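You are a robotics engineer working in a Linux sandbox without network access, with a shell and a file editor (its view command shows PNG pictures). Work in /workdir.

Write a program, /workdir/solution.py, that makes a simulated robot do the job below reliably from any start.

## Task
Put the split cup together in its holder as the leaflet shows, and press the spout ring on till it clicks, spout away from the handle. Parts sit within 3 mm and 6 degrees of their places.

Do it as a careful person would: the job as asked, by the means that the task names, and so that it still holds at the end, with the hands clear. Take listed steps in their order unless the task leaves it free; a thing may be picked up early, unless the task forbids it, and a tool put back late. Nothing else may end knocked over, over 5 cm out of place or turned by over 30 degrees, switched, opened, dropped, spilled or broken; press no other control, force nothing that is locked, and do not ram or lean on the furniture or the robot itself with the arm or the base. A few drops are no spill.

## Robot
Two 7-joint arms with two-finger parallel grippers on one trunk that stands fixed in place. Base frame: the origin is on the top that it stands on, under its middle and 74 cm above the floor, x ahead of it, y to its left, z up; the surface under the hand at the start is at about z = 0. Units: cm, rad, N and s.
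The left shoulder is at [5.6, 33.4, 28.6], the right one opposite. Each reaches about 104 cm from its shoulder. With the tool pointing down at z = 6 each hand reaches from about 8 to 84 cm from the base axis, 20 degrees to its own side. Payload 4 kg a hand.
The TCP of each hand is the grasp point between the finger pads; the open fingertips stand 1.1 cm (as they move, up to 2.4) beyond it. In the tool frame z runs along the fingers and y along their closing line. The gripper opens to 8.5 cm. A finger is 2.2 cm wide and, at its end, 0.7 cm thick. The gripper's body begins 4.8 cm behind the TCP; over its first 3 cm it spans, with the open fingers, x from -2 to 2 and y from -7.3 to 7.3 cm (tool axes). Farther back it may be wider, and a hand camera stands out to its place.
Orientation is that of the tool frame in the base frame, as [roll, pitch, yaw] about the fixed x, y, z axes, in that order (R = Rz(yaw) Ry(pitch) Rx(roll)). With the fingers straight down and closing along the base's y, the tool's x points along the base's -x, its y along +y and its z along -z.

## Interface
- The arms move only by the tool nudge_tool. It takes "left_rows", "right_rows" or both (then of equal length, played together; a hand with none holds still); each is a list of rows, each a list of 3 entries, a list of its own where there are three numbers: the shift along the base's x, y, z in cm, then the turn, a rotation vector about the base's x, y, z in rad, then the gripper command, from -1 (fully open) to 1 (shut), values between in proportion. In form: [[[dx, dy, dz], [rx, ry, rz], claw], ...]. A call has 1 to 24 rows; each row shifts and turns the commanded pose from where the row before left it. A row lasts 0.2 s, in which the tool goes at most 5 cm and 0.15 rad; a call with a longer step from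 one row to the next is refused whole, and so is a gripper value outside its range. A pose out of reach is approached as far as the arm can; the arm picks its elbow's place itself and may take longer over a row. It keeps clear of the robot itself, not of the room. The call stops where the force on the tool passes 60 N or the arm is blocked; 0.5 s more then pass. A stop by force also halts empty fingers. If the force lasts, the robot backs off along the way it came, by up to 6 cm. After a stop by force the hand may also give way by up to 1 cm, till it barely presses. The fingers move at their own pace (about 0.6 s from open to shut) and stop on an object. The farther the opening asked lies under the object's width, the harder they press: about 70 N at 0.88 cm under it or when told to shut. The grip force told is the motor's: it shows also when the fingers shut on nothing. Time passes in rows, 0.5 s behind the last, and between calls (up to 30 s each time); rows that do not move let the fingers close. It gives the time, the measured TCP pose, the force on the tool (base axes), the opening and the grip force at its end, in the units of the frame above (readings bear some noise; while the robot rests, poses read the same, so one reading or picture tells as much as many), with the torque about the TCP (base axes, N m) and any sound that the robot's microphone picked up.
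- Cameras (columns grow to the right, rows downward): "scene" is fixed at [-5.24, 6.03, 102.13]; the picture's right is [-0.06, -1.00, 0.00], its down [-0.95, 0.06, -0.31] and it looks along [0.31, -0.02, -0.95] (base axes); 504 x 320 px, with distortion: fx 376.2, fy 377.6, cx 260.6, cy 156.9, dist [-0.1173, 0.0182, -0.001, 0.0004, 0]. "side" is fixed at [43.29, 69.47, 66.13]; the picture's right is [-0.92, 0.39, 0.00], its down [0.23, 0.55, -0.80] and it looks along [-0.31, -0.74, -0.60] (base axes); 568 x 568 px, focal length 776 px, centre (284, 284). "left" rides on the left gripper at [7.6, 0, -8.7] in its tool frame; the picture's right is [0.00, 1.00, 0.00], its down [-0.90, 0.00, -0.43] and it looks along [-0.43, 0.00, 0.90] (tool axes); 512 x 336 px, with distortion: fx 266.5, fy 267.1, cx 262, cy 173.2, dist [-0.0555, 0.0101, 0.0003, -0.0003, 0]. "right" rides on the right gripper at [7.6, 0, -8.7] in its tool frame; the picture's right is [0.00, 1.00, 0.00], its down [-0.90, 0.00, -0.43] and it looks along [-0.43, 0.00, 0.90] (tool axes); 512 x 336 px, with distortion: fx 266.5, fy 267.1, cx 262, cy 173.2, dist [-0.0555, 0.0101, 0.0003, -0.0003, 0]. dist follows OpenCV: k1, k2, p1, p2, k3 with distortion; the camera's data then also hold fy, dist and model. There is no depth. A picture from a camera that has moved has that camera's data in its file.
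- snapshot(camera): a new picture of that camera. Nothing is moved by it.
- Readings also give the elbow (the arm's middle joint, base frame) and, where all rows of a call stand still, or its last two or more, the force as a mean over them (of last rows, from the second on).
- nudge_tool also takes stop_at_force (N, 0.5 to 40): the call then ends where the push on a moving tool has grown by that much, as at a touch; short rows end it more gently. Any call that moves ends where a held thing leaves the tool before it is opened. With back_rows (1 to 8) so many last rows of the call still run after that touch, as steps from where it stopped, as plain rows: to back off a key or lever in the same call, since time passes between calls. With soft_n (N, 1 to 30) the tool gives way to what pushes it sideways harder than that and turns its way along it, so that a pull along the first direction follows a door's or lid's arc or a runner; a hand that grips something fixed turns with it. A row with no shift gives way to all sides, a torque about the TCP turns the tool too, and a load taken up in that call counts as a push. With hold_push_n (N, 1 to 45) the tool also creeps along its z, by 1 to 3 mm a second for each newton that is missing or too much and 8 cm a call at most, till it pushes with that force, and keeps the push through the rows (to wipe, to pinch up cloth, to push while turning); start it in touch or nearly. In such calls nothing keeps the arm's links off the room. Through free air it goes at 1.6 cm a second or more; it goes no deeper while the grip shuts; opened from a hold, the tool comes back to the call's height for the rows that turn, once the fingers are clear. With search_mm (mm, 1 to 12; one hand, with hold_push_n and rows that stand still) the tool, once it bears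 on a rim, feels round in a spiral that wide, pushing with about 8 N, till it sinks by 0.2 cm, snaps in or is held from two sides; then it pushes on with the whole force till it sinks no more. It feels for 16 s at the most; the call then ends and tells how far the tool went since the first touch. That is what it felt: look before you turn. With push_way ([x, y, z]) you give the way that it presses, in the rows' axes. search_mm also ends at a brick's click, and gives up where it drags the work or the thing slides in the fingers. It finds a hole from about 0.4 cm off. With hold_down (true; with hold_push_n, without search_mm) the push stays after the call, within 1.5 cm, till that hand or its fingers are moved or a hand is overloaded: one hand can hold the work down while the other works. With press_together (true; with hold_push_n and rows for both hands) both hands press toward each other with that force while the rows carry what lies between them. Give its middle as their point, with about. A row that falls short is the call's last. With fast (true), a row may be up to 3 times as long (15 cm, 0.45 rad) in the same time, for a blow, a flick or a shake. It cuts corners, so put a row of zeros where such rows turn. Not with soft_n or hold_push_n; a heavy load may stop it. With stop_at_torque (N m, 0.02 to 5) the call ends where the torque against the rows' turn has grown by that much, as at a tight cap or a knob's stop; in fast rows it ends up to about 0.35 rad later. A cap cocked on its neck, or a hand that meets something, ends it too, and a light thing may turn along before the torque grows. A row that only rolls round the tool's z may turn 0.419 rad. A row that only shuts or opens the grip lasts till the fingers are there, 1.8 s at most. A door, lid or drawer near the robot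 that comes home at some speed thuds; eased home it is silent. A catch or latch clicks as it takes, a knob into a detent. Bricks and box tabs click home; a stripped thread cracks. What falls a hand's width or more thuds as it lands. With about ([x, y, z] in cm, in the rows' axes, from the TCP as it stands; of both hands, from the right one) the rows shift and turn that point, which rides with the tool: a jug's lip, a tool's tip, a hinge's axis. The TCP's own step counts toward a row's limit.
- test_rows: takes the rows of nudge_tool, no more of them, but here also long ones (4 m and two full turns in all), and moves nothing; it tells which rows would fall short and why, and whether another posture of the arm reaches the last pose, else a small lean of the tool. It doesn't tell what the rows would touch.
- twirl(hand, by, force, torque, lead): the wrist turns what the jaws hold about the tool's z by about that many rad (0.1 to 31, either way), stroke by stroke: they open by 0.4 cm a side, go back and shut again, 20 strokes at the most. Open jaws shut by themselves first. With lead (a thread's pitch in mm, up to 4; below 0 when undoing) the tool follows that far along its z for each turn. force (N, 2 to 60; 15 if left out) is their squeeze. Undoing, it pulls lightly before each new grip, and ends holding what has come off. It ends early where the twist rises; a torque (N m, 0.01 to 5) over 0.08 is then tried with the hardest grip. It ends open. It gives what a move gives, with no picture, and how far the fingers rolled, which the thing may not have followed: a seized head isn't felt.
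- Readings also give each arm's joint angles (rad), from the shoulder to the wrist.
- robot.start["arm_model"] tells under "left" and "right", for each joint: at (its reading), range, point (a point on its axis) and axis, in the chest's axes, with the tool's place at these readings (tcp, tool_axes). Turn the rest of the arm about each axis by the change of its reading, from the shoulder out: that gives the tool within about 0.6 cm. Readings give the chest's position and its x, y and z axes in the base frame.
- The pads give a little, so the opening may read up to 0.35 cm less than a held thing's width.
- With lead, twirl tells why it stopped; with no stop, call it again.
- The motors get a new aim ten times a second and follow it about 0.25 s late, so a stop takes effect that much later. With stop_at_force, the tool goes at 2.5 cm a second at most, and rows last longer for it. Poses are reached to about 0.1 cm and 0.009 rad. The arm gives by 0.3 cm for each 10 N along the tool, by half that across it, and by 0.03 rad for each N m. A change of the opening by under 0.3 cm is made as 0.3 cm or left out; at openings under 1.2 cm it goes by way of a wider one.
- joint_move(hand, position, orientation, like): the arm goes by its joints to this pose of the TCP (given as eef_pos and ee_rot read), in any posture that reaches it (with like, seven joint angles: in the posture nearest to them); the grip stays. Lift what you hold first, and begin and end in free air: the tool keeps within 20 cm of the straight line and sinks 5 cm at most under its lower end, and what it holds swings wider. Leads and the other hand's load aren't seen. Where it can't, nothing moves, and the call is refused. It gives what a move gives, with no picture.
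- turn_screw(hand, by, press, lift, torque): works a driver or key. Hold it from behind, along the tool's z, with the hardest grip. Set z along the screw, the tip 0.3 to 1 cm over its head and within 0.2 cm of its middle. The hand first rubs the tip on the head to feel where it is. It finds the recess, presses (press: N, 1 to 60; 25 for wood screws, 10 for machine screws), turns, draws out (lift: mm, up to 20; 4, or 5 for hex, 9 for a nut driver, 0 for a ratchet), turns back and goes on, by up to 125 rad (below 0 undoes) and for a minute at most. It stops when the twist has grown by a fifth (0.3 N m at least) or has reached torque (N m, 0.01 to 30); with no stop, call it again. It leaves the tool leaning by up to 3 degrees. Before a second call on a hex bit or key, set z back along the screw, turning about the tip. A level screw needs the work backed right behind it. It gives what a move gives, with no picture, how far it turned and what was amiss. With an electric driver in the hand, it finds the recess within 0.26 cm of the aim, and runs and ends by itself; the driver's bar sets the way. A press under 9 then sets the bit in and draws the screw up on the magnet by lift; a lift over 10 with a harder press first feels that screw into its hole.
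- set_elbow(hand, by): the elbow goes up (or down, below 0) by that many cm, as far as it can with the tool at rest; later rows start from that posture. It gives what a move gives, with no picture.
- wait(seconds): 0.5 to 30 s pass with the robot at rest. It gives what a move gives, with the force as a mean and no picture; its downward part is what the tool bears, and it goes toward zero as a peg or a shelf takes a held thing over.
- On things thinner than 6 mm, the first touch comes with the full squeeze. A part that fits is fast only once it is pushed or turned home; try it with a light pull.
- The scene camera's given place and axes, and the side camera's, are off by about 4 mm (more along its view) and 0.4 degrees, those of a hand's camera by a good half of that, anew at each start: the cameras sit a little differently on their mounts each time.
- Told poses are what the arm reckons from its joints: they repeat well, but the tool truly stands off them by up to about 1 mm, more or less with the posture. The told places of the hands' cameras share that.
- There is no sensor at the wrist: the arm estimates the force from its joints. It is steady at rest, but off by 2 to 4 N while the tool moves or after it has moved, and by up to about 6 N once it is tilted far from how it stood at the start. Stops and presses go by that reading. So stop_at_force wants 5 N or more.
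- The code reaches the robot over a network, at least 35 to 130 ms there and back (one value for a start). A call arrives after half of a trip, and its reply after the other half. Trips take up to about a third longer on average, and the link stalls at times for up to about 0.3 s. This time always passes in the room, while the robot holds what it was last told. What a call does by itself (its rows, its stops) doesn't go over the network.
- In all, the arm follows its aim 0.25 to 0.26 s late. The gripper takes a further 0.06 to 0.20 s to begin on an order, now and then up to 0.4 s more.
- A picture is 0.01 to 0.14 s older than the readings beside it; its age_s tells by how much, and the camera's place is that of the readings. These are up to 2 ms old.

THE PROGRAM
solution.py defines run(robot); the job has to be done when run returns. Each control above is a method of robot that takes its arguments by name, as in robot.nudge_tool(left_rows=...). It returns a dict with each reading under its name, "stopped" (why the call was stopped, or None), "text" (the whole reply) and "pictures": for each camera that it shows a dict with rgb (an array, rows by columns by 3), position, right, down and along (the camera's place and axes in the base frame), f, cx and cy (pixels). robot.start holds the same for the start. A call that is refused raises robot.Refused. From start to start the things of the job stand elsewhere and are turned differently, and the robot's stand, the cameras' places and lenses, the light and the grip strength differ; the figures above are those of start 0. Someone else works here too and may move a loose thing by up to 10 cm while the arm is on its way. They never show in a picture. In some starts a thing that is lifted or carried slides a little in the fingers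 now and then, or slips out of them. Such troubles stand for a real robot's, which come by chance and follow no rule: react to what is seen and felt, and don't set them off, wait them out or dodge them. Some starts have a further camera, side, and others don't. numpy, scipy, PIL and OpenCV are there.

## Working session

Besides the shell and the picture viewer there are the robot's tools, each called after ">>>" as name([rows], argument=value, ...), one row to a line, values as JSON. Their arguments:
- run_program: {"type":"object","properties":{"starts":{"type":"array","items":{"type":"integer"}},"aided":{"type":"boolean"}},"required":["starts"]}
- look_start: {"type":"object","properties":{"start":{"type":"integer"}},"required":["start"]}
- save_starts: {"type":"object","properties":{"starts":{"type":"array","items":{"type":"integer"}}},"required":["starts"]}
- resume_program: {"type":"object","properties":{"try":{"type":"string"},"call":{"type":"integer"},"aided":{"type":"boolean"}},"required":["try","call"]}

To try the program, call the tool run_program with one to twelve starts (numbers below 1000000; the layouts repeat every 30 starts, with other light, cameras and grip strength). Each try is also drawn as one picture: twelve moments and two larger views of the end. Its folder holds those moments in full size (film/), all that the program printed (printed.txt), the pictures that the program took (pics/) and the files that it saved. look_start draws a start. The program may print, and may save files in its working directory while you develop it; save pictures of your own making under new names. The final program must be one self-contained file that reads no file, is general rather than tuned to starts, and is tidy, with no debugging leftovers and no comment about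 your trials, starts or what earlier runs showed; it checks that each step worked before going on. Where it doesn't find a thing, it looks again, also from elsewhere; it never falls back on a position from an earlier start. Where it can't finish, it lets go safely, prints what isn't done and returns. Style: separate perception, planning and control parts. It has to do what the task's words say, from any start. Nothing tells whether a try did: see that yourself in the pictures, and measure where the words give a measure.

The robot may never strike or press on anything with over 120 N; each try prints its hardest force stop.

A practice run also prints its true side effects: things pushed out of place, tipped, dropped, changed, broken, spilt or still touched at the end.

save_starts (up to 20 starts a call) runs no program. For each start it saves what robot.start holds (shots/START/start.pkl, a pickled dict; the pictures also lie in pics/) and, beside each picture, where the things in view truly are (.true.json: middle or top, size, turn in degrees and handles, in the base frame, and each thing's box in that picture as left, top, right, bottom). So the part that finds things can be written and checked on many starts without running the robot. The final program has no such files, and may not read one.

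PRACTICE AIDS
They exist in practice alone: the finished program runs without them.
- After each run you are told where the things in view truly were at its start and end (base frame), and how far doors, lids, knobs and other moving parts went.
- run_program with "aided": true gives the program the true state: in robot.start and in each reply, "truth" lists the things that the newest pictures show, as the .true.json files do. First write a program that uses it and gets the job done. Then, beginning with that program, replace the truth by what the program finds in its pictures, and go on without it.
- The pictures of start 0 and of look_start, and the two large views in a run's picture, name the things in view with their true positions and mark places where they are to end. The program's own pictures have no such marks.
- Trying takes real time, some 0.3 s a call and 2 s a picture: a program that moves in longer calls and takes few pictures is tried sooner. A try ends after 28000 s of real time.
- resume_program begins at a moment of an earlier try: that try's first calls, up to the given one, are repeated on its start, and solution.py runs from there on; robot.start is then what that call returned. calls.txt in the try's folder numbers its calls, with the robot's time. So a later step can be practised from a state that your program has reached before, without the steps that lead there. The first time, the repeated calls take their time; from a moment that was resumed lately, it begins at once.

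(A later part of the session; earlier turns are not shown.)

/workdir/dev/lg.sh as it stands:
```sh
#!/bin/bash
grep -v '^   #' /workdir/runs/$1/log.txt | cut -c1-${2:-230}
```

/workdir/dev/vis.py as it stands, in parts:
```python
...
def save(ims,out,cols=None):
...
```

>>> run_program(starts=[126,129,132,135,111,110,112,114,115,117,133,122])

```text
start 126: the program ran to its end; ended at 447 s after 296 calls; force stops 0; side effects: none; picture: runs/027_start126/film.png
truly, at the start (base frame, cm): medium divider middle [23.6, 29.3, 5.4], turned -176.0 degrees; narrow divider middle [17.2, 28.9, 5.4], turned -176.0 degrees; wide divider middle [26.8, 29.5, 5.4], turned -176.0 degrees; medium divider middle [29.9, 29.7, 5.4], turned -176.0 degrees; narrow divider middle [20.4, 29.1, 5.4], turned -176.0 degrees; cup handle middle [24.0, -11.0, 2.4], turned -96.0 degrees; spout ring middle [29.2, -28.6, 1.2], turned -133.0 degrees; cup leaflet middle [50.1, -6.4, 13.3], turned -92.0 degrees; split cup middle [25.0, 4.4, 4.6], turned -180.0 degrees; divider rack middle [23.6, 29.3, 1.3], turned -86.0 degrees
truly, at the end (base frame, cm): medium divider middle [23.5, 5.1, 5.8], turned 180.0 degrees; narrow divider middle [22.1, 5.1, 5.8], turned 180.0 degrees; wide divider middle [25.0, 5.0, 5.8], turned 180.0 degrees; medium divider middle [26.5, 5.1, 5.8], turned 180.0 degrees; narrow divider middle [28.1, 5.0, 5.8], turned 180.0 degrees; cup handle middle [25.0, -2.2, 5.2], turned 180.0 degrees; spout ring middle [25.1, 5.9, 9.0], turned -180.0 degrees; divider rack middle [23.7, 29.3, 1.3], turned -86.0 degrees
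The cup is assembled.

start 129: the program ran to its end; ended at 494 s after 313 calls; force stops 0; side effects: none; picture: runs/027_start129/film.png
truly, at the start (base frame, cm): medium divider middle [23.1, 29.7, 5.4], turned -161.0 degrees; narrow divider middle [17.1, 27.7, 5.4], turned -161.0 degrees; wide divider middle [26.1, 30.7, 5.4], turned -161.0 degrees; medium divider middle [29.2, 31.8, 5.4], turned -161.0 degrees; narrow divider middle [20.1, 28.7, 5.4], turned -161.0 degrees; cup handle middle [22.4, -8.2, 2.4], turned -81.0 degrees; spout ring middle [31.3, -27.4, 1.2], turned 41.0 degrees; cup leaflet middle [48.2, 9.7, 13.3], turned -82.0 degrees; split cup middle [25.0, 4.4, 4.6], turned -180.0 degrees; divider rack middle [23.1, 29.7, 1.3], turned -71.0 degrees
truly, at the end (base frame, cm): medium divider middle [26.6, 5.0, 5.8], turned 0.0 degrees; narrow divider middle [22.0, 5.0, 5.8], turned 180.0 degrees; wide divider middle [25.1, 5.1, 5.8], turned 0.0 degrees; medium divider middle [23.5, 5.0, 5.8], turned 0.0 degrees; narrow divider middle [28.0, 5.0, 5.8], turned 0.0 degrees; cup handle middle [25.0, -2.2, 5.2], turned 180.0 degrees; spout ring middle [25.0, 5.9, 9.0], turned 180.0 degrees; divider rack middle [23.3, 29.8, 1.3], turned -71.0 degrees
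The cup is assembled.

start 132: the program ran to its end; ended at 506 s after 309 calls; force stops 0; side effects: none; picture: runs/027_start132/film.png
truly, at the start (base frame, cm): medium divider middle [22.8, 27.0, 5.4], turned 167.0 degrees; narrow divider middle [16.5, 28.4, 5.4], turned 167.0 degrees; wide divider middle [25.9, 26.3, 5.4], turned 167.0 degrees; medium divider middle [29.0, 25.6, 5.4], turned 167.0 degrees; narrow divider middle [19.7, 27.7, 5.4], turned 167.0 degrees; cup handle middle [19.9, -3.2, 2.4], turned -19.0 degrees; spout ring middle [20.7, -19.6, 1.2], turned -84.0 degrees; cup leaflet middle [49.7, -10.1, 13.3], turned -94.0 degrees; split cup middle [30.0, -0.6, 4.6], turned -180.0 degrees; divider rack middle [22.8, 27.0, 1.3], turned -103.0 degrees
truly, at the end (base frame, cm): medium divider middle [28.6, -0.1, 5.8], turned 180.0 degrees; narrow divider middle [27.0, -0.1, 5.8], turned 0.0 degrees; wide divider middle [30.1, -0.1, 5.8], turned 180.0 degrees; medium divider middle [31.6, -0.1, 5.8], turned 180.0 degrees; narrow divider middle [33.0, -0.1, 5.8], turned 0.0 degrees; cup handle middle [30.0, -7.3, 5.2], turned 180.0 degrees; spout ring middle [30.0, 0.8, 9.0], turned 180.0 degrees; divider rack middle [22.8, 27.0, 1.3], turned -103.0 degrees
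The cup is assembled.

start 135: the program ran to its end; ended at 487 s after 331 calls; force stops 0; side effects: none; picture: runs/027_start135/film.png
truly, at the start (base frame, cm): medium divider middle [22.1, 26.4, 5.4], turned -180.0 degrees; narrow divider middle [15.7, 26.3, 5.4], turned -180.0 degrees; wide divider middle [25.3, 26.4, 5.4], turned -180.0 degrees; medium divider middle [28.5, 26.4, 5.4], turned -180.0 degrees; narrow divider middle [18.9, 26.4, 5.4], turned -180.0 degrees; cup handle middle [41.5, 4.1, 2.4], turned -176.0 degrees; spout ring middle [35.5, -16.3, 1.2], turned -28.0 degrees; split cup middle [30.0, 4.4, 4.6], turned -180.0 degrees; cup leaflet middle [55.3, 0.7, 13.3], turned -90.0 degrees; divider rack middle [22.1, 26.4, 1.3], turned -90.0 degrees
truly, at the end (base frame, cm): medium divider middle [28.5, 5.0, 5.8], turned 0.0 degrees; narrow divider middle [27.0, 5.0, 5.8], turned 0.0 degrees; wide divider middle [30.0, 5.0, 5.8], turned -180.0 degrees; medium divider middle [31.5, 5.0, 5.8], turned -180.0 degrees; narrow divider middle [33.0, 5.0, 5.8], turned -180.0 degrees; cup handle middle [30.0, -2.3, 5.2], turned -180.0 degrees; spout ring middle [30.0, 5.8, 9.0], turned -179.0 degrees; divider rack middle [22.1, 26.4, 1.3], turned -90.0 degrees
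The cup is assembled.

start 111: the program ran to its end; ended at 508 s after 336 calls; force stops 0; side effects: none; picture: runs/027_start111/film.png
truly, at the start (base frame, cm): medium divider middle [25.4, 29.3, 5.4], turned -162.0 degrees; narrow divider middle [19.3, 27.3, 5.4], turned -162.0 degrees; wide divider middle [28.4, 30.2, 5.4], turned -162.0 degrees; medium divider middle [31.5, 31.2, 5.4], turned -162.0 degrees; narrow divider middle [22.4, 28.3, 5.4], turned -162.0 degrees; cup handle middle [40.7, -12.8, 2.4], turned 63.0 degrees; spout ring middle [31.7, -29.5, 1.2], turned -150.0 degrees; split cup middle [35.0, 4.4, 4.6], turned -180.0 degrees; cup leaflet middle [57.6, 5.4, 13.3], turned -81.0 degrees; divider rack middle [25.4, 29.3, 1.3], turned -72.0 degrees
truly, at the end (base frame, cm): medium divider middle [33.5, 5.1, 5.8], turned 180.0 degrees; narrow divider middle [32.1, 5.0, 5.8], turned 180.0 degrees; wide divider middle [35.0, 5.1, 5.8], turned 180.0 degrees; medium divider middle [36.6, 5.1, 5.8], turned 180.0 degrees; narrow divider middle [38.1, 5.0, 5.8], turned 180.0 degrees; cup handle middle [35.0, -2.3, 5.2], turned 180.0 degrees; spout ring middle [35.1, 5.8, 9.0], turned 180.0 degrees; divider rack middle [25.6, 29.3, 1.3], turned -72.0 degrees
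Trouble: the spout ring is not where it was.
The cup is assembled.

start 110: the program ran to its end; ended at 427 s after 291 calls; force stops 0; side effects: none; picture: runs/027_start110/film.png
truly, at the start (base frame, cm): medium divider middle [26.3, 24.0, 5.4], turned -173.0 degrees; narrow divider middle [19.9, 23.2, 5.4], turned -173.0 degrees; wide divider middle [29.4, 24.4, 5.4], turned -173.0 degrees; medium divider middle [32.6, 24.8, 5.4], turned -173.0 degrees; narrow divider middle [23.1, 23.6, 5.4], turned -173.0 degrees; cup handle middle [13.1, 10.9, 2.4], turned -58.0 degrees; spout ring middle [32.3, -5.7, 1.2], turned -96.0 degrees; cup leaflet middle [55.6, 15.1, 13.3], turned -90.0 degrees; split cup middle [25.0, 9.4, 4.6], turned -180.0 degrees; divider rack middle [26.3, 24.0, 1.3], turned -83.0 degrees
truly, at the end (base frame, cm): medium divider middle [23.5, 10.0, 5.8], turned 180.0 degrees; narrow divider middle [22.0, 10.0, 5.8], turned 180.0 degrees; wide divider middle [25.0, 10.0, 5.8], turned 180.0 degrees; medium divider middle [26.6, 10.0, 5.8], turned 180.0 degrees; narrow divider middle [28.0, 10.0, 5.8], turned 180.0 degrees; cup handle middle [24.9, 2.7, 5.2], turned 180.0 degrees; spout ring middle [25.0, 10.8, 9.0], turned 180.0 degrees; divider rack middle [26.4, 24.0, 1.3], turned -83.0 degrees; cup leaflet middle [55.6, 15.1, 13.3], turned -90.0 degrees
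The cup is assembled.

start 112: the program ran to its end; ended at 472 s after 289 calls; force stops 0; side effects: none; picture: runs/027_start112/film.png
truly, at the start (base frame, cm): medium divider middle [25.7, 19.7, 5.4], turned -148.0 degrees; narrow divider middle [20.2, 16.3, 5.4], turned -148.0 degrees; wide divider middle [28.4, 21.4, 5.4], turned -148.0 degrees; medium divider middle [31.1, 23.1, 5.4], turned -148.0 degrees; narrow divider middle [22.9, 18.0, 5.4], turned -148.0 degrees; cup handle middle [44.0, 6.7, 2.4], turned -82.0 degrees; spout ring middle [35.3, -18.8, 1.2], turned -34.0 degrees; split cup middle [30.0, -0.6, 4.6], turned -180.0 degrees; cup leaflet middle [59.0, -4.9, 13.3], turned -88.0 degrees; divider rack middle [25.7, 19.7, 1.3], turned -58.0 degrees
truly, at the end (base frame, cm): medium divider middle [31.6, 0.0, 5.8], turned 180.0 degrees; narrow divider middle [33.1, 0.0, 5.8], turned -180.0 degrees; wide divider middle [30.1, 0.0, 5.8], turned 180.0 degrees; medium divider middle [28.6, 0.0, 5.8], turned -180.0 degrees; narrow divider middle [27.0, 0.1, 5.8], turned -180.0 degrees; cup handle middle [30.1, -7.3, 5.2], turned 180.0 degrees; spout ring middle [30.1, 0.8, 9.0], turned -180.0 degrees; divider rack middle [25.7, 19.7, 1.3], turned -58.0 degrees
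The cup is assembled.

start 114: the program ran to its end; ended at 601 s after 365 calls; force stops 0; side effects: none; picture: runs/027_start114/film.png
truly, at the start (base frame, cm): medium divider middle [23.9, 13.6, 5.4], turned 151.0 degrees; narrow divider middle [18.3, 16.7, 5.4], turned 151.0 degrees; wide divider middle [26.8, 12.0, 5.4], turned 151.0 degrees; medium divider middle [29.6, 10.5, 5.4], turned 151.0 degrees; narrow divider middle [21.1, 15.1, 5.4], turned 151.0 degrees; cup handle middle [42.5, 0.1, 2.4], turned -121.0 degrees; spout ring middle [38.7, -25.4, 1.2], turned 85.0 degrees; cup leaflet middle [59.9, 0.3, 13.3], turned -89.0 degrees; split cup middle [30.0, -5.6, 4.6], turned -180.0 degrees; divider rack middle [23.9, 13.6, 1.3], turned -119.0 degrees
truly, at the end (base frame, cm): medium divider middle [31.5, -5.0, 5.8], turned 180.0 degrees; narrow divider middle [27.0, -4.9, 5.8], turned 0.0 degrees; wide divider middle [30.0, -5.0, 5.8], turned 180.0 degrees; medium divider middle [28.5, -4.9, 5.8], turned 180.0 degrees; narrow divider middle [33.0, -5.0, 5.8], turned 0.0 degrees; cup handle middle [30.0, -12.3, 5.2], turned 180.0 degrees; spout ring middle [30.0, -4.2, 9.0], turned -180.0 degrees
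Trouble: the pink divider slipped out of the fingers.
Trouble: the spout ring is not where it was.
The cup is assembled.

start 115: the program ran to its end; ended at 430 s after 285 calls; force stops 0; side effects: none; picture: runs/027_start115/film.png
truly, at the start (base frame, cm): medium divider middle [32.0, 21.7, 5.4], turned -170.0 degrees; narrow divider middle [25.7, 20.6, 5.4], turned -170.0 degrees; wide divider middle [35.1, 22.3, 5.4], turned -170.0 degrees; medium divider middle [38.3, 22.9, 5.4], turned -170.0 degrees; narrow divider middle [28.8, 21.2, 5.4], turned -170.0 degrees; cup handle middle [36.2, -19.2, 2.4], turned -62.0 degrees; spout ring middle [21.9, -23.2, 1.2], turned 21.0 degrees; split cup middle [30.0, -0.6, 4.6], turned -180.0 degrees; cup leaflet middle [57.3, 5.8, 13.3], turned -95.0 degrees; divider rack middle [32.0, 21.7, 1.3], turned -80.0 degrees
truly, at the end (base frame, cm): medium divider middle [28.5, 0.0, 5.8], turned 180.0 degrees; narrow divider middle [33.0, -0.1, 5.8], turned 180.0 degrees; wide divider middle [30.0, 0.0, 5.8], turned 180.0 degrees; medium divider middle [31.5, -0.1, 5.8], turned 180.0 degrees; narrow divider middle [27.0, 0.0, 5.8], turned 180.0 degrees; cup handle middle [30.0, -7.3, 5.2], turned 180.0 degrees; spout ring middle [30.0, 0.8, 9.0], turned -180.0 degrees; divider rack middle [32.0, 21.7, 1.3], turned -80.0 degrees
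The cup is assembled.

start 117: the program ran to its end; ended at 464 s after 295 calls; force stops 0; side effects: none; picture: runs/027_start117/film.png
truly, at the start (base frame, cm): medium divider middle [23.9, 25.3, 5.4], turned 155.0 degrees; narrow divider middle [18.1, 28.0, 5.4], turned 155.0 degrees; wide divider middle [26.8, 24.0, 5.4], turned 155.0 degrees; medium divider middle [29.7, 22.6, 5.4], turned 155.0 degrees; narrow divider middle [21.0, 26.7, 5.4], turned 155.0 degrees; cup handle middle [37.2, -11.8, 2.4], turned 10.0 degrees; spout ring middle [23.0, -23.5, 1.2], turned 176.0 degrees; cup leaflet middle [54.9, 0.0, 13.3], turned -90.0 degrees; split cup middle [25.0, -0.6, 4.6], turned -180.0 degrees; divider rack middle [23.9, 25.3, 1.3], turned -115.0 degrees
truly, at the end (base frame, cm): medium divider middle [23.5, -0.1, 5.8], turned 1.0 degrees; narrow divider middle [22.0, -0.1, 5.8], turned 1.0 degrees; wide divider middle [25.0, -0.1, 5.8], turned 1.0 degrees; medium divider middle [26.5, 0.0, 5.8], turned -179.0 degrees; narrow divider middle [28.0, -0.1, 5.8], turned 1.0 degrees; cup handle middle [25.1, -7.4, 5.2], turned -179.0 degrees; spout ring middle [25.0, 0.7, 9.0], turned 178.0 degrees; divider rack middle [23.9, 25.3, 1.3], turned -115.0 degrees
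The cup is assembled.

start 133: the program ran to its end; ended at 701 s after 430 calls; force stops 0; side effects: none; picture: runs/027_start133/film.png
truly, at the start (base frame, cm): medium divider middle [24.3, 26.4, 5.4], turned 141.0 degrees; narrow divider middle [19.3, 30.5, 5.4], turned 141.0 degrees; wide divider middle [26.7, 24.4, 5.4], turned 141.0 degrees; medium divider middle [29.2, 22.4, 5.4], turned 141.0 degrees; narrow divider middle [21.8, 28.4, 5.4], turned 141.0 degrees; cup handle middle [12.9, 0.7, 2.4], turned 179.0 degrees; spout ring middle [33.7, -22.4, 1.2], turned -2.0 degrees; split cup middle [30.0, 4.4, 4.6], turned -180.0 degrees; cup leaflet middle [50.9, 15.1, 13.3], turned -99.0 degrees; divider rack middle [24.3, 26.4, 1.3], turned -129.0 degrees
truly, at the end (base frame, cm): medium divider middle [28.5, 5.1, 5.8], turned 180.0 degrees; narrow divider middle [27.0, 5.1, 5.8], turned 180.0 degrees; wide divider middle [30.1, 5.0, 5.8], turned 180.0 degrees; medium divider middle [31.6, 5.0, 5.8], turned 180.0 degrees; narrow divider middle [33.1, 5.0, 5.8], turned 180.0 degrees; cup handle middle [30.0, -2.3, 5.2], turned 180.0 degrees; spout ring middle [30.0, 5.8, 9.0], turned 180.0 degrees; divider rack middle [24.4, 26.3, 1.3], turned -129.0 degrees; cup leaflet middle [50.9, 15.1, 13.3], turned -99.0 degrees
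Trouble: the handle is not seen in the fingers.
Trouble: the spout ring is not where it was.
The cup is assembled.

start 122: the program ran to its end; ended at 525 s after 334 calls; force stops 0; side effects: none; picture: runs/027_start122/film.png
truly, at the start (base frame, cm): medium divider middle [14.1, 20.1, 5.4], turned -175.0 degrees; narrow divider middle [7.7, 19.5, 5.4], turned -175.0 degrees; wide divider middle [17.2, 20.4, 5.4], turned -175.0 degrees; medium divider middle [20.4, 20.7, 5.4], turned -175.0 degrees; narrow divider middle [10.9, 19.8, 5.4], turned -175.0 degrees; cup handle middle [8.1, 2.0, 2.4], turned 177.0 degrees; spout ring middle [27.3, -11.9, 1.2], turned 39.0 degrees; cup leaflet middle [48.0, 5.1, 13.3], turned -89.0 degrees; split cup middle [20.0, 4.4, 4.6], turned -180.0 degrees; divider rack middle [14.1, 20.1, 1.3], turned -85.0 degrees
truly, at the end (base frame, cm): medium divider middle [18.5, 4.9, 5.8], turned 0.0 degrees; narrow divider middle [17.0, 4.9, 5.8], turned 0.0 degrees; wide divider middle [20.0, 5.0, 5.8], turned 0.0 degrees; medium divider middle [21.6, 4.9, 5.8], turned 0.0 degrees; narrow divider middle [23.0, 5.0, 5.8], turned 0.0 degrees; cup handle middle [20.1, -2.4, 5.2], turned -180.0 degrees; spout ring middle [20.0, 5.7, 9.0], turned -179.0 degrees
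The cup is assembled.
```

```bash
cd /workdir; for s in 111 114 133; do echo == $s; dev/lg.sh 027_start$s | grep -B6 -A9 "^TROUBLE" | cut -c1-260; done; grep -c "BLOCK" runs/027*/log.txt; grep -c leant runs/027*/log.txt; grep -c "PARKFAIL" runs/027*/log.txt
```

```text
== 111
PLACED handle 0.98
PLAN right 0.36 spout ring [  32.03  -30.23   -0.03    0.01    0.   -150.21] grip 0.4 2.2 0.0 tilt 0.0 0.0 to [34.9  5.9  9.2]
SPOUT 0.92 at 0.0 here 0.92
FOLLOW spout ring [0.89] [  31.96  -30.22   -0.03    0.02    0.01 -149.92] was [  32.03  -30.23   -0.03    0.01    0.   -150.21]
SPOUT 0.24 at -169.0 here 0.0
FOLLOW spout ring [0.0] [  32.3   -30.24   -0.03    0.02    0.01 -149.99] was [  31.96  -30.22   -0.03    0.02    0.01 -149.92]
TROUBLE the spout ring is not where it was
LOOKS 4 of 4
TRACES spout ring [[30.4, -34.0, 2.0], [-5.9, 59.3, 2.0]]
LOOKS 3 of 3
FALLEN spout ring [557, 538, 432, 350, 345, 343, 338, 360]
SPOUT 5.36 at 0.0 here 5.36
FOUND spout ring 0.77 [  31.11  -35.85    0.01   -0.02    0.01 -149.87] flat
SCENE [('yellow divider', array([34.95,  5.04,  0.06])), ('pink divider', array([36.45,  5.04,  0.06])), ('pink divider', array([33.45,  5.04,  0.06])), ('blue divider', array([31.95,  5.04,  0.06])), ('blue divider', array([37.95
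PLAN right 0.29 spout ring [  31.11  -35.85    0.01   -0.02    0.01 -149.87] grip 0.4 2.2 0.0 tilt 0.0 0.0 to [34.9  5.9  9.2]
SPOUT 0.91 at 0.0 here 0.91
== 114
GRIP [-0.01 -0.02 -0.02 -0.17 -0.07 -0.07] 2.41 [-0.3  0.4  0.6]
AIM [   1.46   -0.06   12.48    0.97    0.07 -179.78] x [ 0.066 -0.027  0.006  0.     0.001  0.001 -0.034  0.005  0.044  0.002  0.013 -0.002] [1.   0.89 0.92] [110  77 128] 0 0
AIM [   1.52   -0.05    9.62   -0.19   -0.13 -179.89] x [-0.015 -0.     0.026  0.     0.     0.    -0.031  0.006  0.013  0.001 -0.001  0.001] [0.98 0.45 0.94] [119  32 130] 0 0
AIM [   1.48   -0.02    8.96   -0.22   -0.17 -179.93] x [ 0.012 -0.033  0.023 -0.     0.     0.001  0.044  0.021 -0.048  0.001  0.001  0.001] [1.   0.26 0.91] [122  18 127] 0 0
OFF [   1.48   -0.02    8.96   -0.22   -0.17 -179.93]
ENTRY pink divider (0, 0) 7.34 in
TROUBLE the pink divider slipped out of the fingers
LOOKS 4 of 4
SPOUT 2.64 at 0.0 here 2.64
TRACES pink divider [[30.5, -7.1, 2.0], [32.3, 1.3, 2.0]]
LOOKS 3 of 3
ATGOAL 0.81 [ 0.04 -0.04 -0.04  0.01  0.02 -0.2 ]
FOUND pink divider 0.81 [31.54 -5.03  0.91  0.01  0.02 -0.16] askew
SCENE [('yellow divider', array([30.  , -4.99,  0.04])), ('pink divider', array([31.54, -5.03, -0.16])), ('pink divider', array([ 29.49,  10.44, 150.5 ])), ('blue divider', array([ 18.3 ,  16.6 , 150.79])), ('blue divider', array(
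PLAN left 0.0 pink divider [ 29.49  10.44   0.55   0.44   0.02 150.5 ] grip 2.4 4.2 0.0 tilt 0.01 0.0 to [28.5 -5.   5.7]
FOLLOW pink divider [0.87] [ 29.44  10.49   0.53   1.67  -0.09 150.97] was [ 29.49  10.44   0.55   0.44   0.02 150.5 ]
--
PLACED handle 0.89
PLAN right 0.47 spout ring [ 37.87 -25.36  -0.11   0.07   0.02  85.37] grip 0.4 2.2 0.0 tilt 0.0 0.0 to [30.  -4.2  9.1]
SPOUT 0.93 at 0.0 here 0.93
FOLLOW spout ring [0.85] [ 37.89 -25.35  -0.1    0.06   0.04  85.57] was [ 37.87 -25.36  -0.11   0.07   0.02  85.37]
SPOUT 0.59 at 28.0 here -0.01
FOLLOW spout ring [0.01] [ 37.37 -25.4   -0.1    0.07   0.03 114.55] was [ 37.89 -25.35  -0.1    0.06   0.04  85.57]
TROUBLE the spout ring is not where it was
LOOKS 4 of 4
TRACES spout ring [[42.6, -18.2, 2.0], [37.3, -17.2, 2.0]]
LOOKS 3 of 3
FALLEN spout ring [539, 378, 527, 313, 320, 354, 358, 361]
SPOUT 5.38 at 0.0 here 5.38
FOUND spout ring 0.72 [ 42.14 -18.38  -0.02  -0.     0.01  86.35] flat
SCENE [('yellow divider', array([30.  , -4.99,  0.04])), ('pink divider', array([31.5 , -4.99,  0.04])), ('pink divider', array([28.5 , -4.99,  0.04])), ('blue divider', array([27.  , -4.99,  0.04])), ('blue divider', array([33.  
PLAN left 0.19 spout ring [ 42.14 -18.38  -0.02  -0.     0.01  86.35] grip 0.4 2.2 0.0 tilt 0.0 0.0 to [30.  -4.2  9.1]
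SPOUT 0.9 at 2.0 here 0.89
== 133
FOUND handle 0.89 [  52.05  -30.01    4.82  127.37 -127.18    0.01] flat
PLAN right 0.0 handle [  52.05  -30.01    4.82  127.37 -127.18    0.01] grip 1.45 4.0 0.0 tilt 0.0 0.0 to [30.  -2.3  5.2]
FOLLOW handle [0.83] [  52.    -29.99    4.82  126.31 -128.24    0.01] was [  52.05  -30.01    4.82  127.37 -127.18    0.01]
FOLLOW handle [0.87] [  52.01  -30.01    4.86 -126.46  128.09   -0.  ] was [  52.    -29.99    4.82  126.31 -128.24    0.01]
GRIP [ 0.02  0.03  0.03 -0.02  0.11  0.3 ] 1.48 [-0.3 -1.1  0.8]
AIM [  -0.04   -7.24   17.35 -177.64    0.07    0.41] x [ 0.036 -0.068  0.043  0.002  0.002 -0.003  0.102  0.018 -0.101  0.008  0.041  0.007] [0.97 0.97 0.3 ] [103 112  69] 0 -0.25
TROUBLE the handle is not seen in the fingers
LOOKS 4 of 4
SPOUT 3.75 at 0.0 here 3.75
TRACES handle [[52.0, -27.8, 2.0], [30.7, -16.0, 2.0]]
LOOKS 3 of 3
FALLEN handle [804, 802, 41, 148, 8, 155, 100, 131]
FOUND handle 0.89 [  51.98  -27.69    4.82    0.28 -179.99    0.  ] flat
SCENE [('yellow divider', array([30.01,  5.  ,  0.01])), ('pink divider', array([31.51,  5.  ,  0.01])), ('pink divider', array([28.51,  5.  ,  0.01])), ('blue divider', array([27.01,  5.  ,  0.01])), ('blue divider', array([33.01
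PLAN right 0.0 handle [  51.98  -27.69    4.82    0.28 -179.99    0.  ] grip 1.45 4.0 0.0 tilt 0.0 0.0 to [30.  -2.3  5.2]
FOLLOW handle [0.93] [  51.97  -27.65    4.84    0.61 -179.99    0.  ] was [  51.98  -27.69    4.82    0.28 -179.99    0.  ]
--
PLACED handle 0.97
PLAN left 0.04 spout ring [ 33.67 -21.66   0.16   0.04   0.02  -1.76] grip 0.4 2.2 0.0 tilt 0.0 0.0 to [30.   5.8  9.2]
SPOUT 0.92 at 0.0 here 0.92
FOLLOW spout ring [0.91] [ 33.69 -21.63   0.03   0.05   0.03  -1.99] was [ 33.67 -21.66   0.16   0.04   0.02  -1.76]
SPOUT 0.67 at -145.0 here 0.0
FOLLOW spout ring [0.01] [  33.64  -21.89    0.03   -0.02    0.08 -146.34] was [ 33.69 -21.63   0.03   0.05   0.03  -1.99]
TROUBLE the spout ring is not where it was
LOOKS 4 of 4
TRACES spout ring [[33.6, -15.1, 2.0], [35.7, -9.5, 2.0]]
LOOKS 3 of 3
FALLEN spout ring [681, 685, 414, 614, 433, 396, 422, 421]
SPOUT 6.55 at 0.0 here 6.55
FOUND spout ring 0.77 [ 34.53 -13.69   0.09  -0.01   0.01  -1.29] flat
SCENE [('yellow divider', array([30.01,  5.  ,  0.01])), ('pink divider', array([31.51,  5.  ,  0.01])), ('pink divider', array([28.51,  5.  ,  0.01])), ('blue divider', array([27.01,  5.  ,  0.01])), ('blue divider', array([33.01
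PLAN right 0.12 spout ring [ 34.53 -13.69   0.09  -0.01   0.01  -1.29] grip 0.4 2.2 0.0 tilt 0.0 0.0 to [30.   5.8  9.2]
SPOUT 0.96 at 0.0 here 0.96
runs/027_start110/log.txt:0
runs/027_start111/log.txt:1
runs/027_start112/log.txt:0
runs/027_start114/log.txt:0
runs/027_start115/log.txt:0
runs/027_start117/log.txt:0
runs/027_start122/log.txt:0
runs/027_start126/log.txt:0
runs/027_start129/log.txt:2
runs/027_start132/log.txt:0
runs/027_start133/log.txt:0
runs/027_start135/log.txt:2
runs/027_start110/log.txt:0
runs/027_start111/log.txt:0
runs/027_start112/log.txt:0
runs/027_start114/log.txt:0
runs/027_start115/log.txt:0
runs/027_start117/log.txt:0
runs/027_start122/log.txt:0
runs/027_start126/log.txt:0
runs/027_start129/log.txt:0
runs/027_start132/log.txt:0
runs/027_start133/log.txt:0
runs/027_start135/log.txt:0
runs/027_start110/log.txt:0
runs/027_start111/log.txt:0
runs/027_start112/log.txt:0
runs/027_start114/log.txt:0
runs/027_start115/log.txt:0
runs/027_start117/log.txt:0
runs/027_start122/log.txt:0
runs/027_start126/log.txt:0
runs/027_start129/log.txt:0
runs/027_start132/log.txt:0
runs/027_start133/log.txt:0
runs/027_start135/log.txt:0
```

```bash
cd /workdir; for s in 111 129 135; do echo == $s; dev/lg.sh 027_start$s | grep -E "^(PLAN|OFF|ENTRY|DOWN|PLACED|GRIP)" | grep -B4 -A6 BLOCK | cut -c1-200; done; echo; dev/lg.sh 027_start133 | grep -A40 "^TROUBLE the handle" | grep -E "^(PLAN|AIM|OFF|ENTRY|DOWN|PLACED|GRIP)" | cut -c1-220 | head -12; grep -B3 "^TROUBLE the handle" runs/027_start133/log.txt | cut -c1-250
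```

```text
== 111
PLAN left 0.16 yellow divider [28.63 30.27  0.61  0.13 -0.21 18.37] grip 2.4 4.2 0.0 tilt 0.2 0.2 to [34.9  5.   5.8]
GRIP [-0.01  0.   -0.03  0.07 -0.18 -0.39] 2.39 [-0.5  0.4 -0.3]
OFF [ 0.02 -0.04  8.92 -0.18 -0.16  0.3 ]
ENTRY yellow divider (0, 0) 8.04 BLOCK
OFF [ 0.03 -0.    8.83  0.1   0.52  0.39]
ENTRY yellow divider (0, 0) 7.15 in
DOWN [-0.12  0.02  0.78  0.1   0.52  0.27]
PLACED yellow divider 0.78
PLAN left 0.15 pink divider [31.63 31.17  0.61  0.1  -0.06 18.75] grip 2.4 4.2 0.0 tilt 0.0 0.0 to [36.4  5.   5.8]
GRIP [0.05 0.06 0.01 0.07 0.33 0.31] 2.39 [-0.5 -0.1  0.2]
== 129
PLACED yellow divider 1.0
PLAN left 0.64 pink divider [23.11 29.56  0.59  0.14 -0.08 18.93] grip 2.4 4.2 0.0 tilt 0.4 0.4 to [26.6  5.   5.7]
GRIP [ 0.01 -0.01 -0.04 -0.05 -0.33  0.07] 2.41 [ 0.5 -0.5  0.9]
OFF [  1.47   0.06   8.83  -0.35   0.26 179.94]
ENTRY pink divider (0, 0) 8.09 BLOCK
OFF [  1.41  -0.02   8.78   0.59  -0.14 179.87]
ENTRY pink divider (0, 0) 8.14 BLOCK
OFF [   1.66   -0.01    8.84    0.36    0.15 -179.82]
ENTRY pink divider (0.15, 0) 7.13 in
DOWN [   1.65    0.08    1.17    0.36    0.15 -179.82]
PLACED pink divider 0.97
PLAN left 0.15 pink divider [29.2  31.74  0.58  0.03 -0.37 19.08] grip 2.4 4.2 0.0 tilt 0.19 0.2 to [23.6  5.   5.7]
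GRIP [-0.01  0.06 -0.    0.19 -0.   -0.05] 2.41 [-0.3  0.3  1.9]
== 135
PLACED pink divider 0.97
PLAN left 0.64 pink divider [  22.03   26.36    0.61   -0.23    0.42 -179.33] grip 2.4 4.2 0.0 tilt 0.4 0.4 to [28.5  5.   5.8]
GRIP [-0.01 -0.04  0.04  0.36  0.27 -0.01] 2.39 [0.6 1.2 1.2]
OFF [-1.56 -0.04  8.89 -0.38  0.19  0.17]
ENTRY pink divider (0, 0) 8.16 BLOCK
OFF [-1.46 -0.02  8.85  0.11  0.09 -0.14]
ENTRY pink divider (0, 0) 8.14 BLOCK
OFF [-1.45  0.01  8.78  0.13  0.04  0.2 ]
ENTRY pink divider (0.15, 0) 7.14 in
DOWN [-1.4  -0.    0.86  0.07  0.04  0.3 ]
PLACED pink divider 0.98
PLAN left 0.82 blue divider [  18.79   26.26    0.63   -0.46   -0.03 -179.36] grip 2.4 4.2 0.0 tilt 0.41 0.4 to [33.   5.   5.8]
GRIP [ 0.06  0.    0.03  0.29  0.13 -0.13] 2.39 [0.7 1.1 0. ]

PLAN right 0.0 handle [  51.98  -27.69    4.82    0.28 -179.99    0.  ] grip 1.45 4.0 0.0 tilt 0.0 0.0 to [30.  -2.3  5.2]
GRIP [ 0.07 -0.03 -0.09  0.03 -0.11  0.09] 1.51 [-0.3 -0.8 -0.9]
AIM [ -0.28  -7.43  17.24 178.56  -0.54   0.17] x [ 0.035 -0.059  0.054  0.002  0.002 -0.004  0.003  0.04   0.014  0.002 -0.023  0.006] [0.92 0.94 1.  ] [ 97 106 235] 0 0
AIM [  -0.09   -7.34   14.43 -179.83   -0.05   -0.19] x [ 0.063 -0.062  0.043  0.001  0.002 -0.004  0.002  0.014 -0.027 -0.003  0.001 -0.001] [0.94 0.88 1.  ] [ 73  97 230] 0 0
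AIM [  -0.04   -7.39   12.67 -179.8    -0.21   -0.1 ] x [ 0.01  -0.026 -0.005 -0.     0.    -0.001 -0.036 -0.001  0.048 -0.    -0.001 -0.005] [1.   0.26 0.84] [ 63  27 194] 0 0
OFF [   0.07   -7.33   12.65 -179.85   -0.22    0.45]
ENTRY handle (0, 0) 6.68 in
DOWN [  -0.01   -7.3     7.66 -179.85   -0.22    0.45]
PLACED handle 0.97
PLAN left 0.04 spout ring [ 33.67 -21.66   0.16   0.04   0.02  -1.76] grip 0.4 2.2 0.0 tilt 0.0 0.0 to [30.   5.8  9.2]
PLAN right 0.12 spout ring [ 34.53 -13.69   0.09  -0.01   0.01  -1.29] grip 0.4 2.2 0.0 tilt 0.0 0.0 to [30.   5.8  9.2]
GRIP [-0.   -0.05 -0.01  0.08 -0.2  -0.15] 0.43 [-0.4  0.3 -0.8]
   #236 t369.8 right n14 d[-21.29  27.02   2.45] g1.00  -> [29.99, -3.01, 16.76] [3.141, -0.004, 1.574] F[-0.2, -0.7, -1.1] T[-0.07, -0.01, -0.06] w1.48 q[0.4, 0.4, -0.6, 1.9, 0.3, 0.9, 0.4] e[22, -26, 67] 
   #237 snapshot {'camera': 'right'} pic 49
AIM [  -0.04   -7.24   17.35 -177.64    0.07    0.41] x [ 0.036 -0.068  0.043  0.002  0.002 -0.003  0.102  0.018 -0.101  0.008  0.041  0.007] [0.97 0.97 0.3 ] [103 112  69] 0 -0.25
TROUBLE the handle is not seen in the fingers
```

```bash
cd /workdir; ls runs/027_start133/pics | sed -n '90,104p'; cat src/c_vision.py
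```

```text
221_right.png
227_right.json
227_right.png
229_right.json
229_right.png
244_right.json
244_right.png
248_right.json
248_right.png
251_right.json
251_right.png
261_right.json
261_right.png
263_right.json
263_right.png


# =====================================================================================
# Perception
# =====================================================================================

# Middle and half width of the hue in degrees, then least and most saturation. Yellow pales in bright light.
COLOURS = {"wood": [(32, 17, 0.15, 0.56)], "yellow": [(43, 18, 0.55, 2), (60, 10, 0.33, 2)],
           "pink": [(348, 30, 0.33, 2)], "blue": [(238, 24, 0.34, 2)], "teal": [(177, 17, 0.33, 2)]}

# Pixels between samples across an edge; the power that keeps a blurred edge in its place.
STEP, GAMMA = 0.5, 1.35


def ramp(values, middle, width):
    return np.clip((values - middle) / width + 0.5, 0, 1)


def balanced(rgb):
    """The picture with the colour cast taken out, so that the table is grey."""
    image = rgb.astype(np.float32) + 4
    pixels = image[::4, ::4].reshape(-1, 3)
    usable = (pixels.min(1) > 50) & (pixels.max(1) < 254)
    if usable.sum() < 100:
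        return image
    chroma = np.log(pixels[usable] / pixels[usable][:, 1:2])
    chroma = chroma[np.abs(chroma).max(1) < max(0.4, np.median(np.abs(chroma).max(1)))]
    counts, reds, blues = np.histogram2d(chroma[:, 0], chroma[:, 2], 40, [(-0.4, 0.4)] * 2)
    red, blue = np.unravel_index(cv2.GaussianBlur(counts, (0, 0), 1.0).argmax(), counts.shape)
    return image / np.exp([reds[red] + 0.01, 0, blues[blue] + 0.01]).astype(np.float32)


class View:
    """One picture, with its camera's lens and place."""

    def __init__(self, picture, tool=None, opening=None):
        self.image = balanced(picture["rgb"])
        self.focal = np.array([picture["f"], picture.get("fy", picture["f"])])
        self.centre = np.array([picture["cx"], picture["cy"]])
        self.lens = np.array(picture.get("dist", np.zeros(5)), float)
        self.told = np.eye(4)
        axes = np.column_stack([picture["right"], picture["down"], picture["along"]])
        self.told[:3, :3] = Rotation.from_matrix(axes).as_matrix()
        self.told[:3, 3] = picture["position"]
        self.camera, self.tool = self.told, tool
        self.fingers = [] if tool is None else [Body(Shape(finger_solids(opening), 5), tool)]
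        self._hsv = cv2.cvtColor(cv2.GaussianBlur(self.image, (0, 0), 0.5) / 255, cv2.COLOR_RGB2HSV)
        self._maps = {}

    def correct(self, mount):
        """Allow for how the camera truly sits on its mount."""
        self.camera = self.told @ mount
        return self

    def colour(self, name):
        """How much each pixel has the named colour, from 0 to 1."""
        if name not in self._maps:
            hue, saturation, value = cv2.split(self._hsv)
            self._maps[name] = ramp(value, 0.07, 0.04) * np.max(
                [ramp(-np.abs((hue - middle + 180) % 360 - 180), -half, 8) * ramp(-saturation, -most, 0.1)
                 * ramp(saturation, least, 0.4 * min(least, 0.35)) for middle, half, least, most in COLOURS[name]], 0)
        return self._maps[name]

    def pixels(self, local):
        """Pixels of points given in the camera's frame."""
        depth = np.maximum(local[..., 2], 1e-3)
        x, y = np.clip(local[..., 0] / depth, -1.6, 1.6), np.clip(local[..., 1] / depth, -1.6, 1.6)
        k1, k2, p1, p2, k3 = self.lens
        r2 = x * x + y * y
        scale = 1 + r2 * (k1 + r2 * (k2 + r2 * k3))
        bent = np.stack([x * scale + 2 * p1 * x * y + p2 * (r2 + 2 * x * x),
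                         y * scale + p1 * (r2 + 2 * y * y) + 2 * p2 * x * y], -1)
        return bent * self.focal + self.centre

    def project(self, points):
        return self.pixels(apply(inverse(self.camera), points))

    def on_level(self, pixels, height):
        """The points at this height that the pixels show, and their depths."""
        matrix = np.array([[self.focal[0], 0, self.centre[0]], [0, self.focal[1], self.centre[1]], [0, 0, 1]])
        rays = cv2.undistortPoints(np.reshape(pixels, (-1, 1, 2)).astype(float), matrix, self.lens)[:, 0]
        rays = np.column_stack([rays, np.ones(len(rays))]) @ self.camera[:3, :3].T
        depths = (height - self.camera[2, 3]) / np.minimum(rays[:, 2], -1e-3)
        return self.camera[:3, 3] + rays * depths[:, None], depths

    def inside(self, pixels, border=0):
        size = np.array(self.image.shape[1::-1])
        return np.all((pixels >= border) & (pixels <= size - 1 - border), -1)

    def unhidden(self, points, others=(), colour=None):
        """Which points have no finger or other body before them, and not that colour right behind."""
        nearest, blends = np.full(len(points), np.inf), np.zeros(len(points), bool)
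        for margin, group in ((0.3, self.fingers), (0.15, others)):
            for body in group:
                back = inverse(body.frame)
                hit = body.shape.first_hit(apply(back, self.camera[:3, 3]), apply(back, points), margin)
                blends[hit < nearest] = colour is not None and body.colour == colour
                nearest = np.minimum(nearest, hit)
        return (nearest > 1) & ~blends

    def shows(self, body, others):
        """The share of a body's visible edges that have its colour just inside them."""
        shape = body.shape
        points = apply(body.frame, shape.points - 0.17 * unit(shape.normals_a + shape.normals_b))
        pixels = self.project(points)
        pixels = pixels[self.inside(pixels) & self.unhidden(points, others)]
        return sample(self.colour(body.colour), pixels[None]).mean() if len(pixels) > 8 else 0.0


def sample(image, pixels):
    pixels = pixels.astype(np.float32)
    return cv2.remap(image, pixels[..., 0], pixels[..., 1], cv2.INTER_LINEAR,
                     borderMode=cv2.BORDER_REPLICATE)


def steepest_fall(profiles, allowed):
    """Index, with a fraction, and size of the steepest fall in each row."""
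    offsets = np.arange(-4, 5)
    kernel = (-offsets * np.exp(-0.5 * (offsets * STEP / 0.6) ** 2)).astype(np.float32)
    fall = cv2.filter2D(profiles.astype(np.float32), -1, kernel[None] / kernel[:4].sum(),
                        borderType=cv2.BORDER_REPLICATE)
    peak = np.zeros(fall.shape, bool)
    peak[:, 1:-1] = (fall[:, 1:-1] >= fall[:, :-2]) & (fall[:, 1:-1] > fall[:, 2:])
    merit = fall * peak * allowed
    best = np.clip(merit.argmax(1), 1, fall.shape[1] - 2)
    rows = np.arange(len(fall))
    before, at, after = (fall[rows, best + k] for k in (-1, 0, 1))
    fraction = np.clip(0.5 * (before - after) / np.minimum(before - 2 * at + after, -1e-9), -0.5, 0.5)
    return best + fraction, np.where(merit.max(1) > 0, at, 0)


class Outline:
    """The silhouette of a coloured shape."""

    def __init__(self, shape, colour, others=()):
        self.shape, self.colour, self.others = shape, colour, others

    def edges(self, view, eye):
        return self.shape.outline(eye, 1 / view.focal[0])

    def locate(self, view, lines, offsets, reach):
        """Along each line of pixels, where the colour ends, and whether it clearly does."""
        rows = np.arange(len(lines))[:, None]
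        kernel = np.array([[1, 1, 1, 1, 0, 0, 0, -1, -1, -1, -1]], np.float32) / 4
        drop = cv2.filter2D(sample(view.colour(self.colour), lines), -1, kernel,
                            borderType=cv2.BORDER_REPLICATE)
        rough = (drop * (np.abs(offsets) <= reach) * (1 - 0.4 * (offsets / reach) ** 2)).argmax(1)
        rough = np.clip(rough, 6, len(offsets) - 7)[:, None]
        colours = 255 * (sample(view.image, lines) / 255) ** GAMMA
        inner = colours[rows, rough + np.arange(-6, -3)].mean(1)
        outer = unit(colours[rows, rough + np.arange(4, 7)].mean(1) + 2.5)
        own = unit(inner - np.sum(inner * outer, 1, keepdims=True) * outer)
        near = np.abs(np.arange(len(offsets)) - rough) <= 4
        index, size = steepest_fall(np.sum(colours * own[:, None], 2), near)
        return offsets[0] + index * STEP, (drop[rows, rough][:, 0] > 0.4) & (size > 1.0)


class Rim:
    """The middle line of the cup's rim, which is lighter than what lies to either side."""

    def __init__(self, others=()):
        self.others, self.colour = others, None

    def edges(self, view, eye):
        radial = revolve([(1, 0)], np.arange(180) * 2 * np.pi / 180)
        return radial * RIM_MIDDLE + UP * CUP_RIM, np.cross(UP, radial), radial

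    def locate(self, view, lines, offsets, reach):
        light = sample(view.image, lines).min(2)
        kernel = np.array([[-1, -1, -1, 0, 0, 2, 2, 2, 0, 0, -1, -1, -1]], np.float32)
        ridge = cv2.filter2D(light, -1, kernel, borderType=cv2.BORDER_REPLICATE)
        crest = (ridge * (np.abs(offsets) <= reach) * (1 - 0.4 * (offsets / reach) ** 2)).argmax(1)
        steps = np.arange(len(offsets)) - crest[:, None]
        outer, fall = steepest_fall(light, (steps >= 0) & (steps <= 6))
        inner, rise = steepest_fall(-light, (steps <= 0) & (steps >= -6))
        return offsets[0] + (inner + outer) / 2 * STEP, np.minimum(rise, fall) > 0.04 * light.max(1)


class Match:
    """A model's edge points, each paired with the edge found beside it in a picture."""

    def __init__(self, model, view, frame, camera, reach):
        self.view = view
        to_camera = inverse(camera) @ frame
        points, tangents, out = model.edges(view, inverse(to_camera)[:3, 3])
        at, ahead, outside = (view.pixels(apply(to_camera, points + 0.02 * way))
                              for way in (0, tangents, out))
        normals = unit((ahead - at)[:, ::-1] * [1, -1])
        normals *= np.sign(np.sum(normals * (outside - at), 1))[:, None]
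        seen = view.inside(at, 4)
        seen[seen] = view.unhidden(apply(view.camera @ to_camera, points[seen]), model.others, model.colour)
        points, at, normals = points[seen], at[seen], normals[seen]
        self.expected = len(points)
        shift, found = np.zeros(0), np.zeros(0, bool)
        if self.expected:
            offsets = np.arange(-reach - 3, reach + 3.01, STEP)
            lines = at[:, None] + offsets[None, :, None] * normals[:, None]
            shift, found = model.locate(view, lines, offsets, reach)
        self.points, self.normals = points[found], normals[found]
        self.targets = at[found] + shift[found, None] * self.normals

    def errors(self, frame, camera):
        at = self.view.pixels(apply(inverse(camera) @ frame, self.points))
        return np.sum((at - self.targets) * self.normals, 1)


class Fit:
    """Numbers that make models' edges fall on the pictures' edges.

    items are (model, view) pairs; place(x) gives a (model pose, camera pose) pair for each.
    spread says how far from zero each number is expected to lie. Afterwards x holds the numbers,
    support the share of each item's edge points that was confirmed and count their number.
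    """

    def __init__(self, items, place, spread, reaches=(8, 5, 3, 2, 2), start=None):
        spread = np.asarray(spread, float)
        self.x = np.zeros(len(spread)) if start is None else np.array(start, float)
        for reach in reaches:
            self.matches = [Match(model, view, *poses, reach)
                            for (model, view), poses in zip(items, place(self.x))]
            for scale in (reach / 2, reach / 3, reach / 4, reach / 5):
                self._descend(place, spread, scale)
        self.places = place(self.x)
        self.count = np.array([np.sum(np.abs(match.errors(*poses)) < 1.0)
                               for match, poses in zip(self.matches, self.places)])
        self.expected = np.array([match.expected for match in self.matches])
        self.support = self.count / np.maximum(self.expected, 1)

    def _errors(self, places):
        return np.concatenate([match.errors(*poses) for match, poses in zip(self.matches, places)])

    def _descend(self, place, spread, scale):
        errors = self._errors(place(self.x))
        slopes = np.column_stack([(self._errors(place(self.x + 1e-4 * axis)) - errors) / 1e-4
                                  for axis in np.eye(len(self.x))])
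        weights = 1 / (1 + (errors / scale) ** 2) ** 2 / max(1.0, scale) ** 2
        stiffness = slopes.T @ (slopes * weights[:, None]) + np.diag(spread ** -2)
        self.x = self.x - np.linalg.solve(stiffness, slopes.T @ (weights * errors) + self.x / spread ** 2)
        self.doubt = np.sqrt(np.diag(np.linalg.inv(stiffness)))
```

```bash
cd /workdir; ls runs/027_start133/pics | grep png | tr '\n' ' '; grep -n "snapshot" runs/027_start133/calls.txt | sed -n '44,52p'
```

```text
000_left.png 000_right.png 000_scene.png 000_side.png 013_scene.png 016_right.png 020_right.png 027_left.png 030_left.png 035_left.png 038_left.png 042_left.png 049_right.png 053_right.png 062_right.png 075_left.png 077_left.png 086_left.png 089_left.png 091_left.png 098_left.png 105_left.png 107_left.png 115_left.png 117_left.png 119_left.png 129_left.png 136_left.png 138_left.png 146_left.png 148_left.png 150_left.png 157_left.png 163_left.png 166_left.png 172_left.png 174_left.png 177_left.png 186_left.png 196_right.png 198_right.png 205_right.png 208_right.png 210_right.png 221_right.png 227_right.png 229_right.png 244_right.png 248_right.png 251_right.png 261_right.png 263_right.png 270_right.png 283_right.png 286_right.png 293_left.png 296_left.png 297_scene.png 303_right.png 307_right.png 310_right.png 318_right.png 320_right.png 330_right.png 332_right.png 334_right.png 344_right.png 355_left.png 357_left.png 367_right.png 370_right.png 377_left.png 380_left.png 381_scene.png 385_left.png 392_left.png 399_right.png 405_right.png 407_right.png 417_right.png 419_right.png 421_right.png 435_left.png 439_left.png 447_right.png 455_left.png 468_left.png 213:213 330.5 s snapshot
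217:217 337.9 s snapshot
220:220 340.1 s snapshot
229:229 356.4 s snapshot
231:231 359.8 s snapshot
237:237 369.9 s snapshot
249:249 392.8 s snapshot
252:252 396.2 s snapshot
259:259 406.3 s snapshot
```

```bash
cd /workdir; python3 -c "
from PIL import Image
a=[Image.open(f'runs/027_start133/pics/{n}_right.png').convert('RGB') for n in (270,330)]
im=Image.new('RGB',(1024,336)); im.paste(a[0],(0,0)); im.paste(a[1],(512,0)); im.resize((1536,504)).save('/tmp/v.png')"
```

```text
(no output)
```

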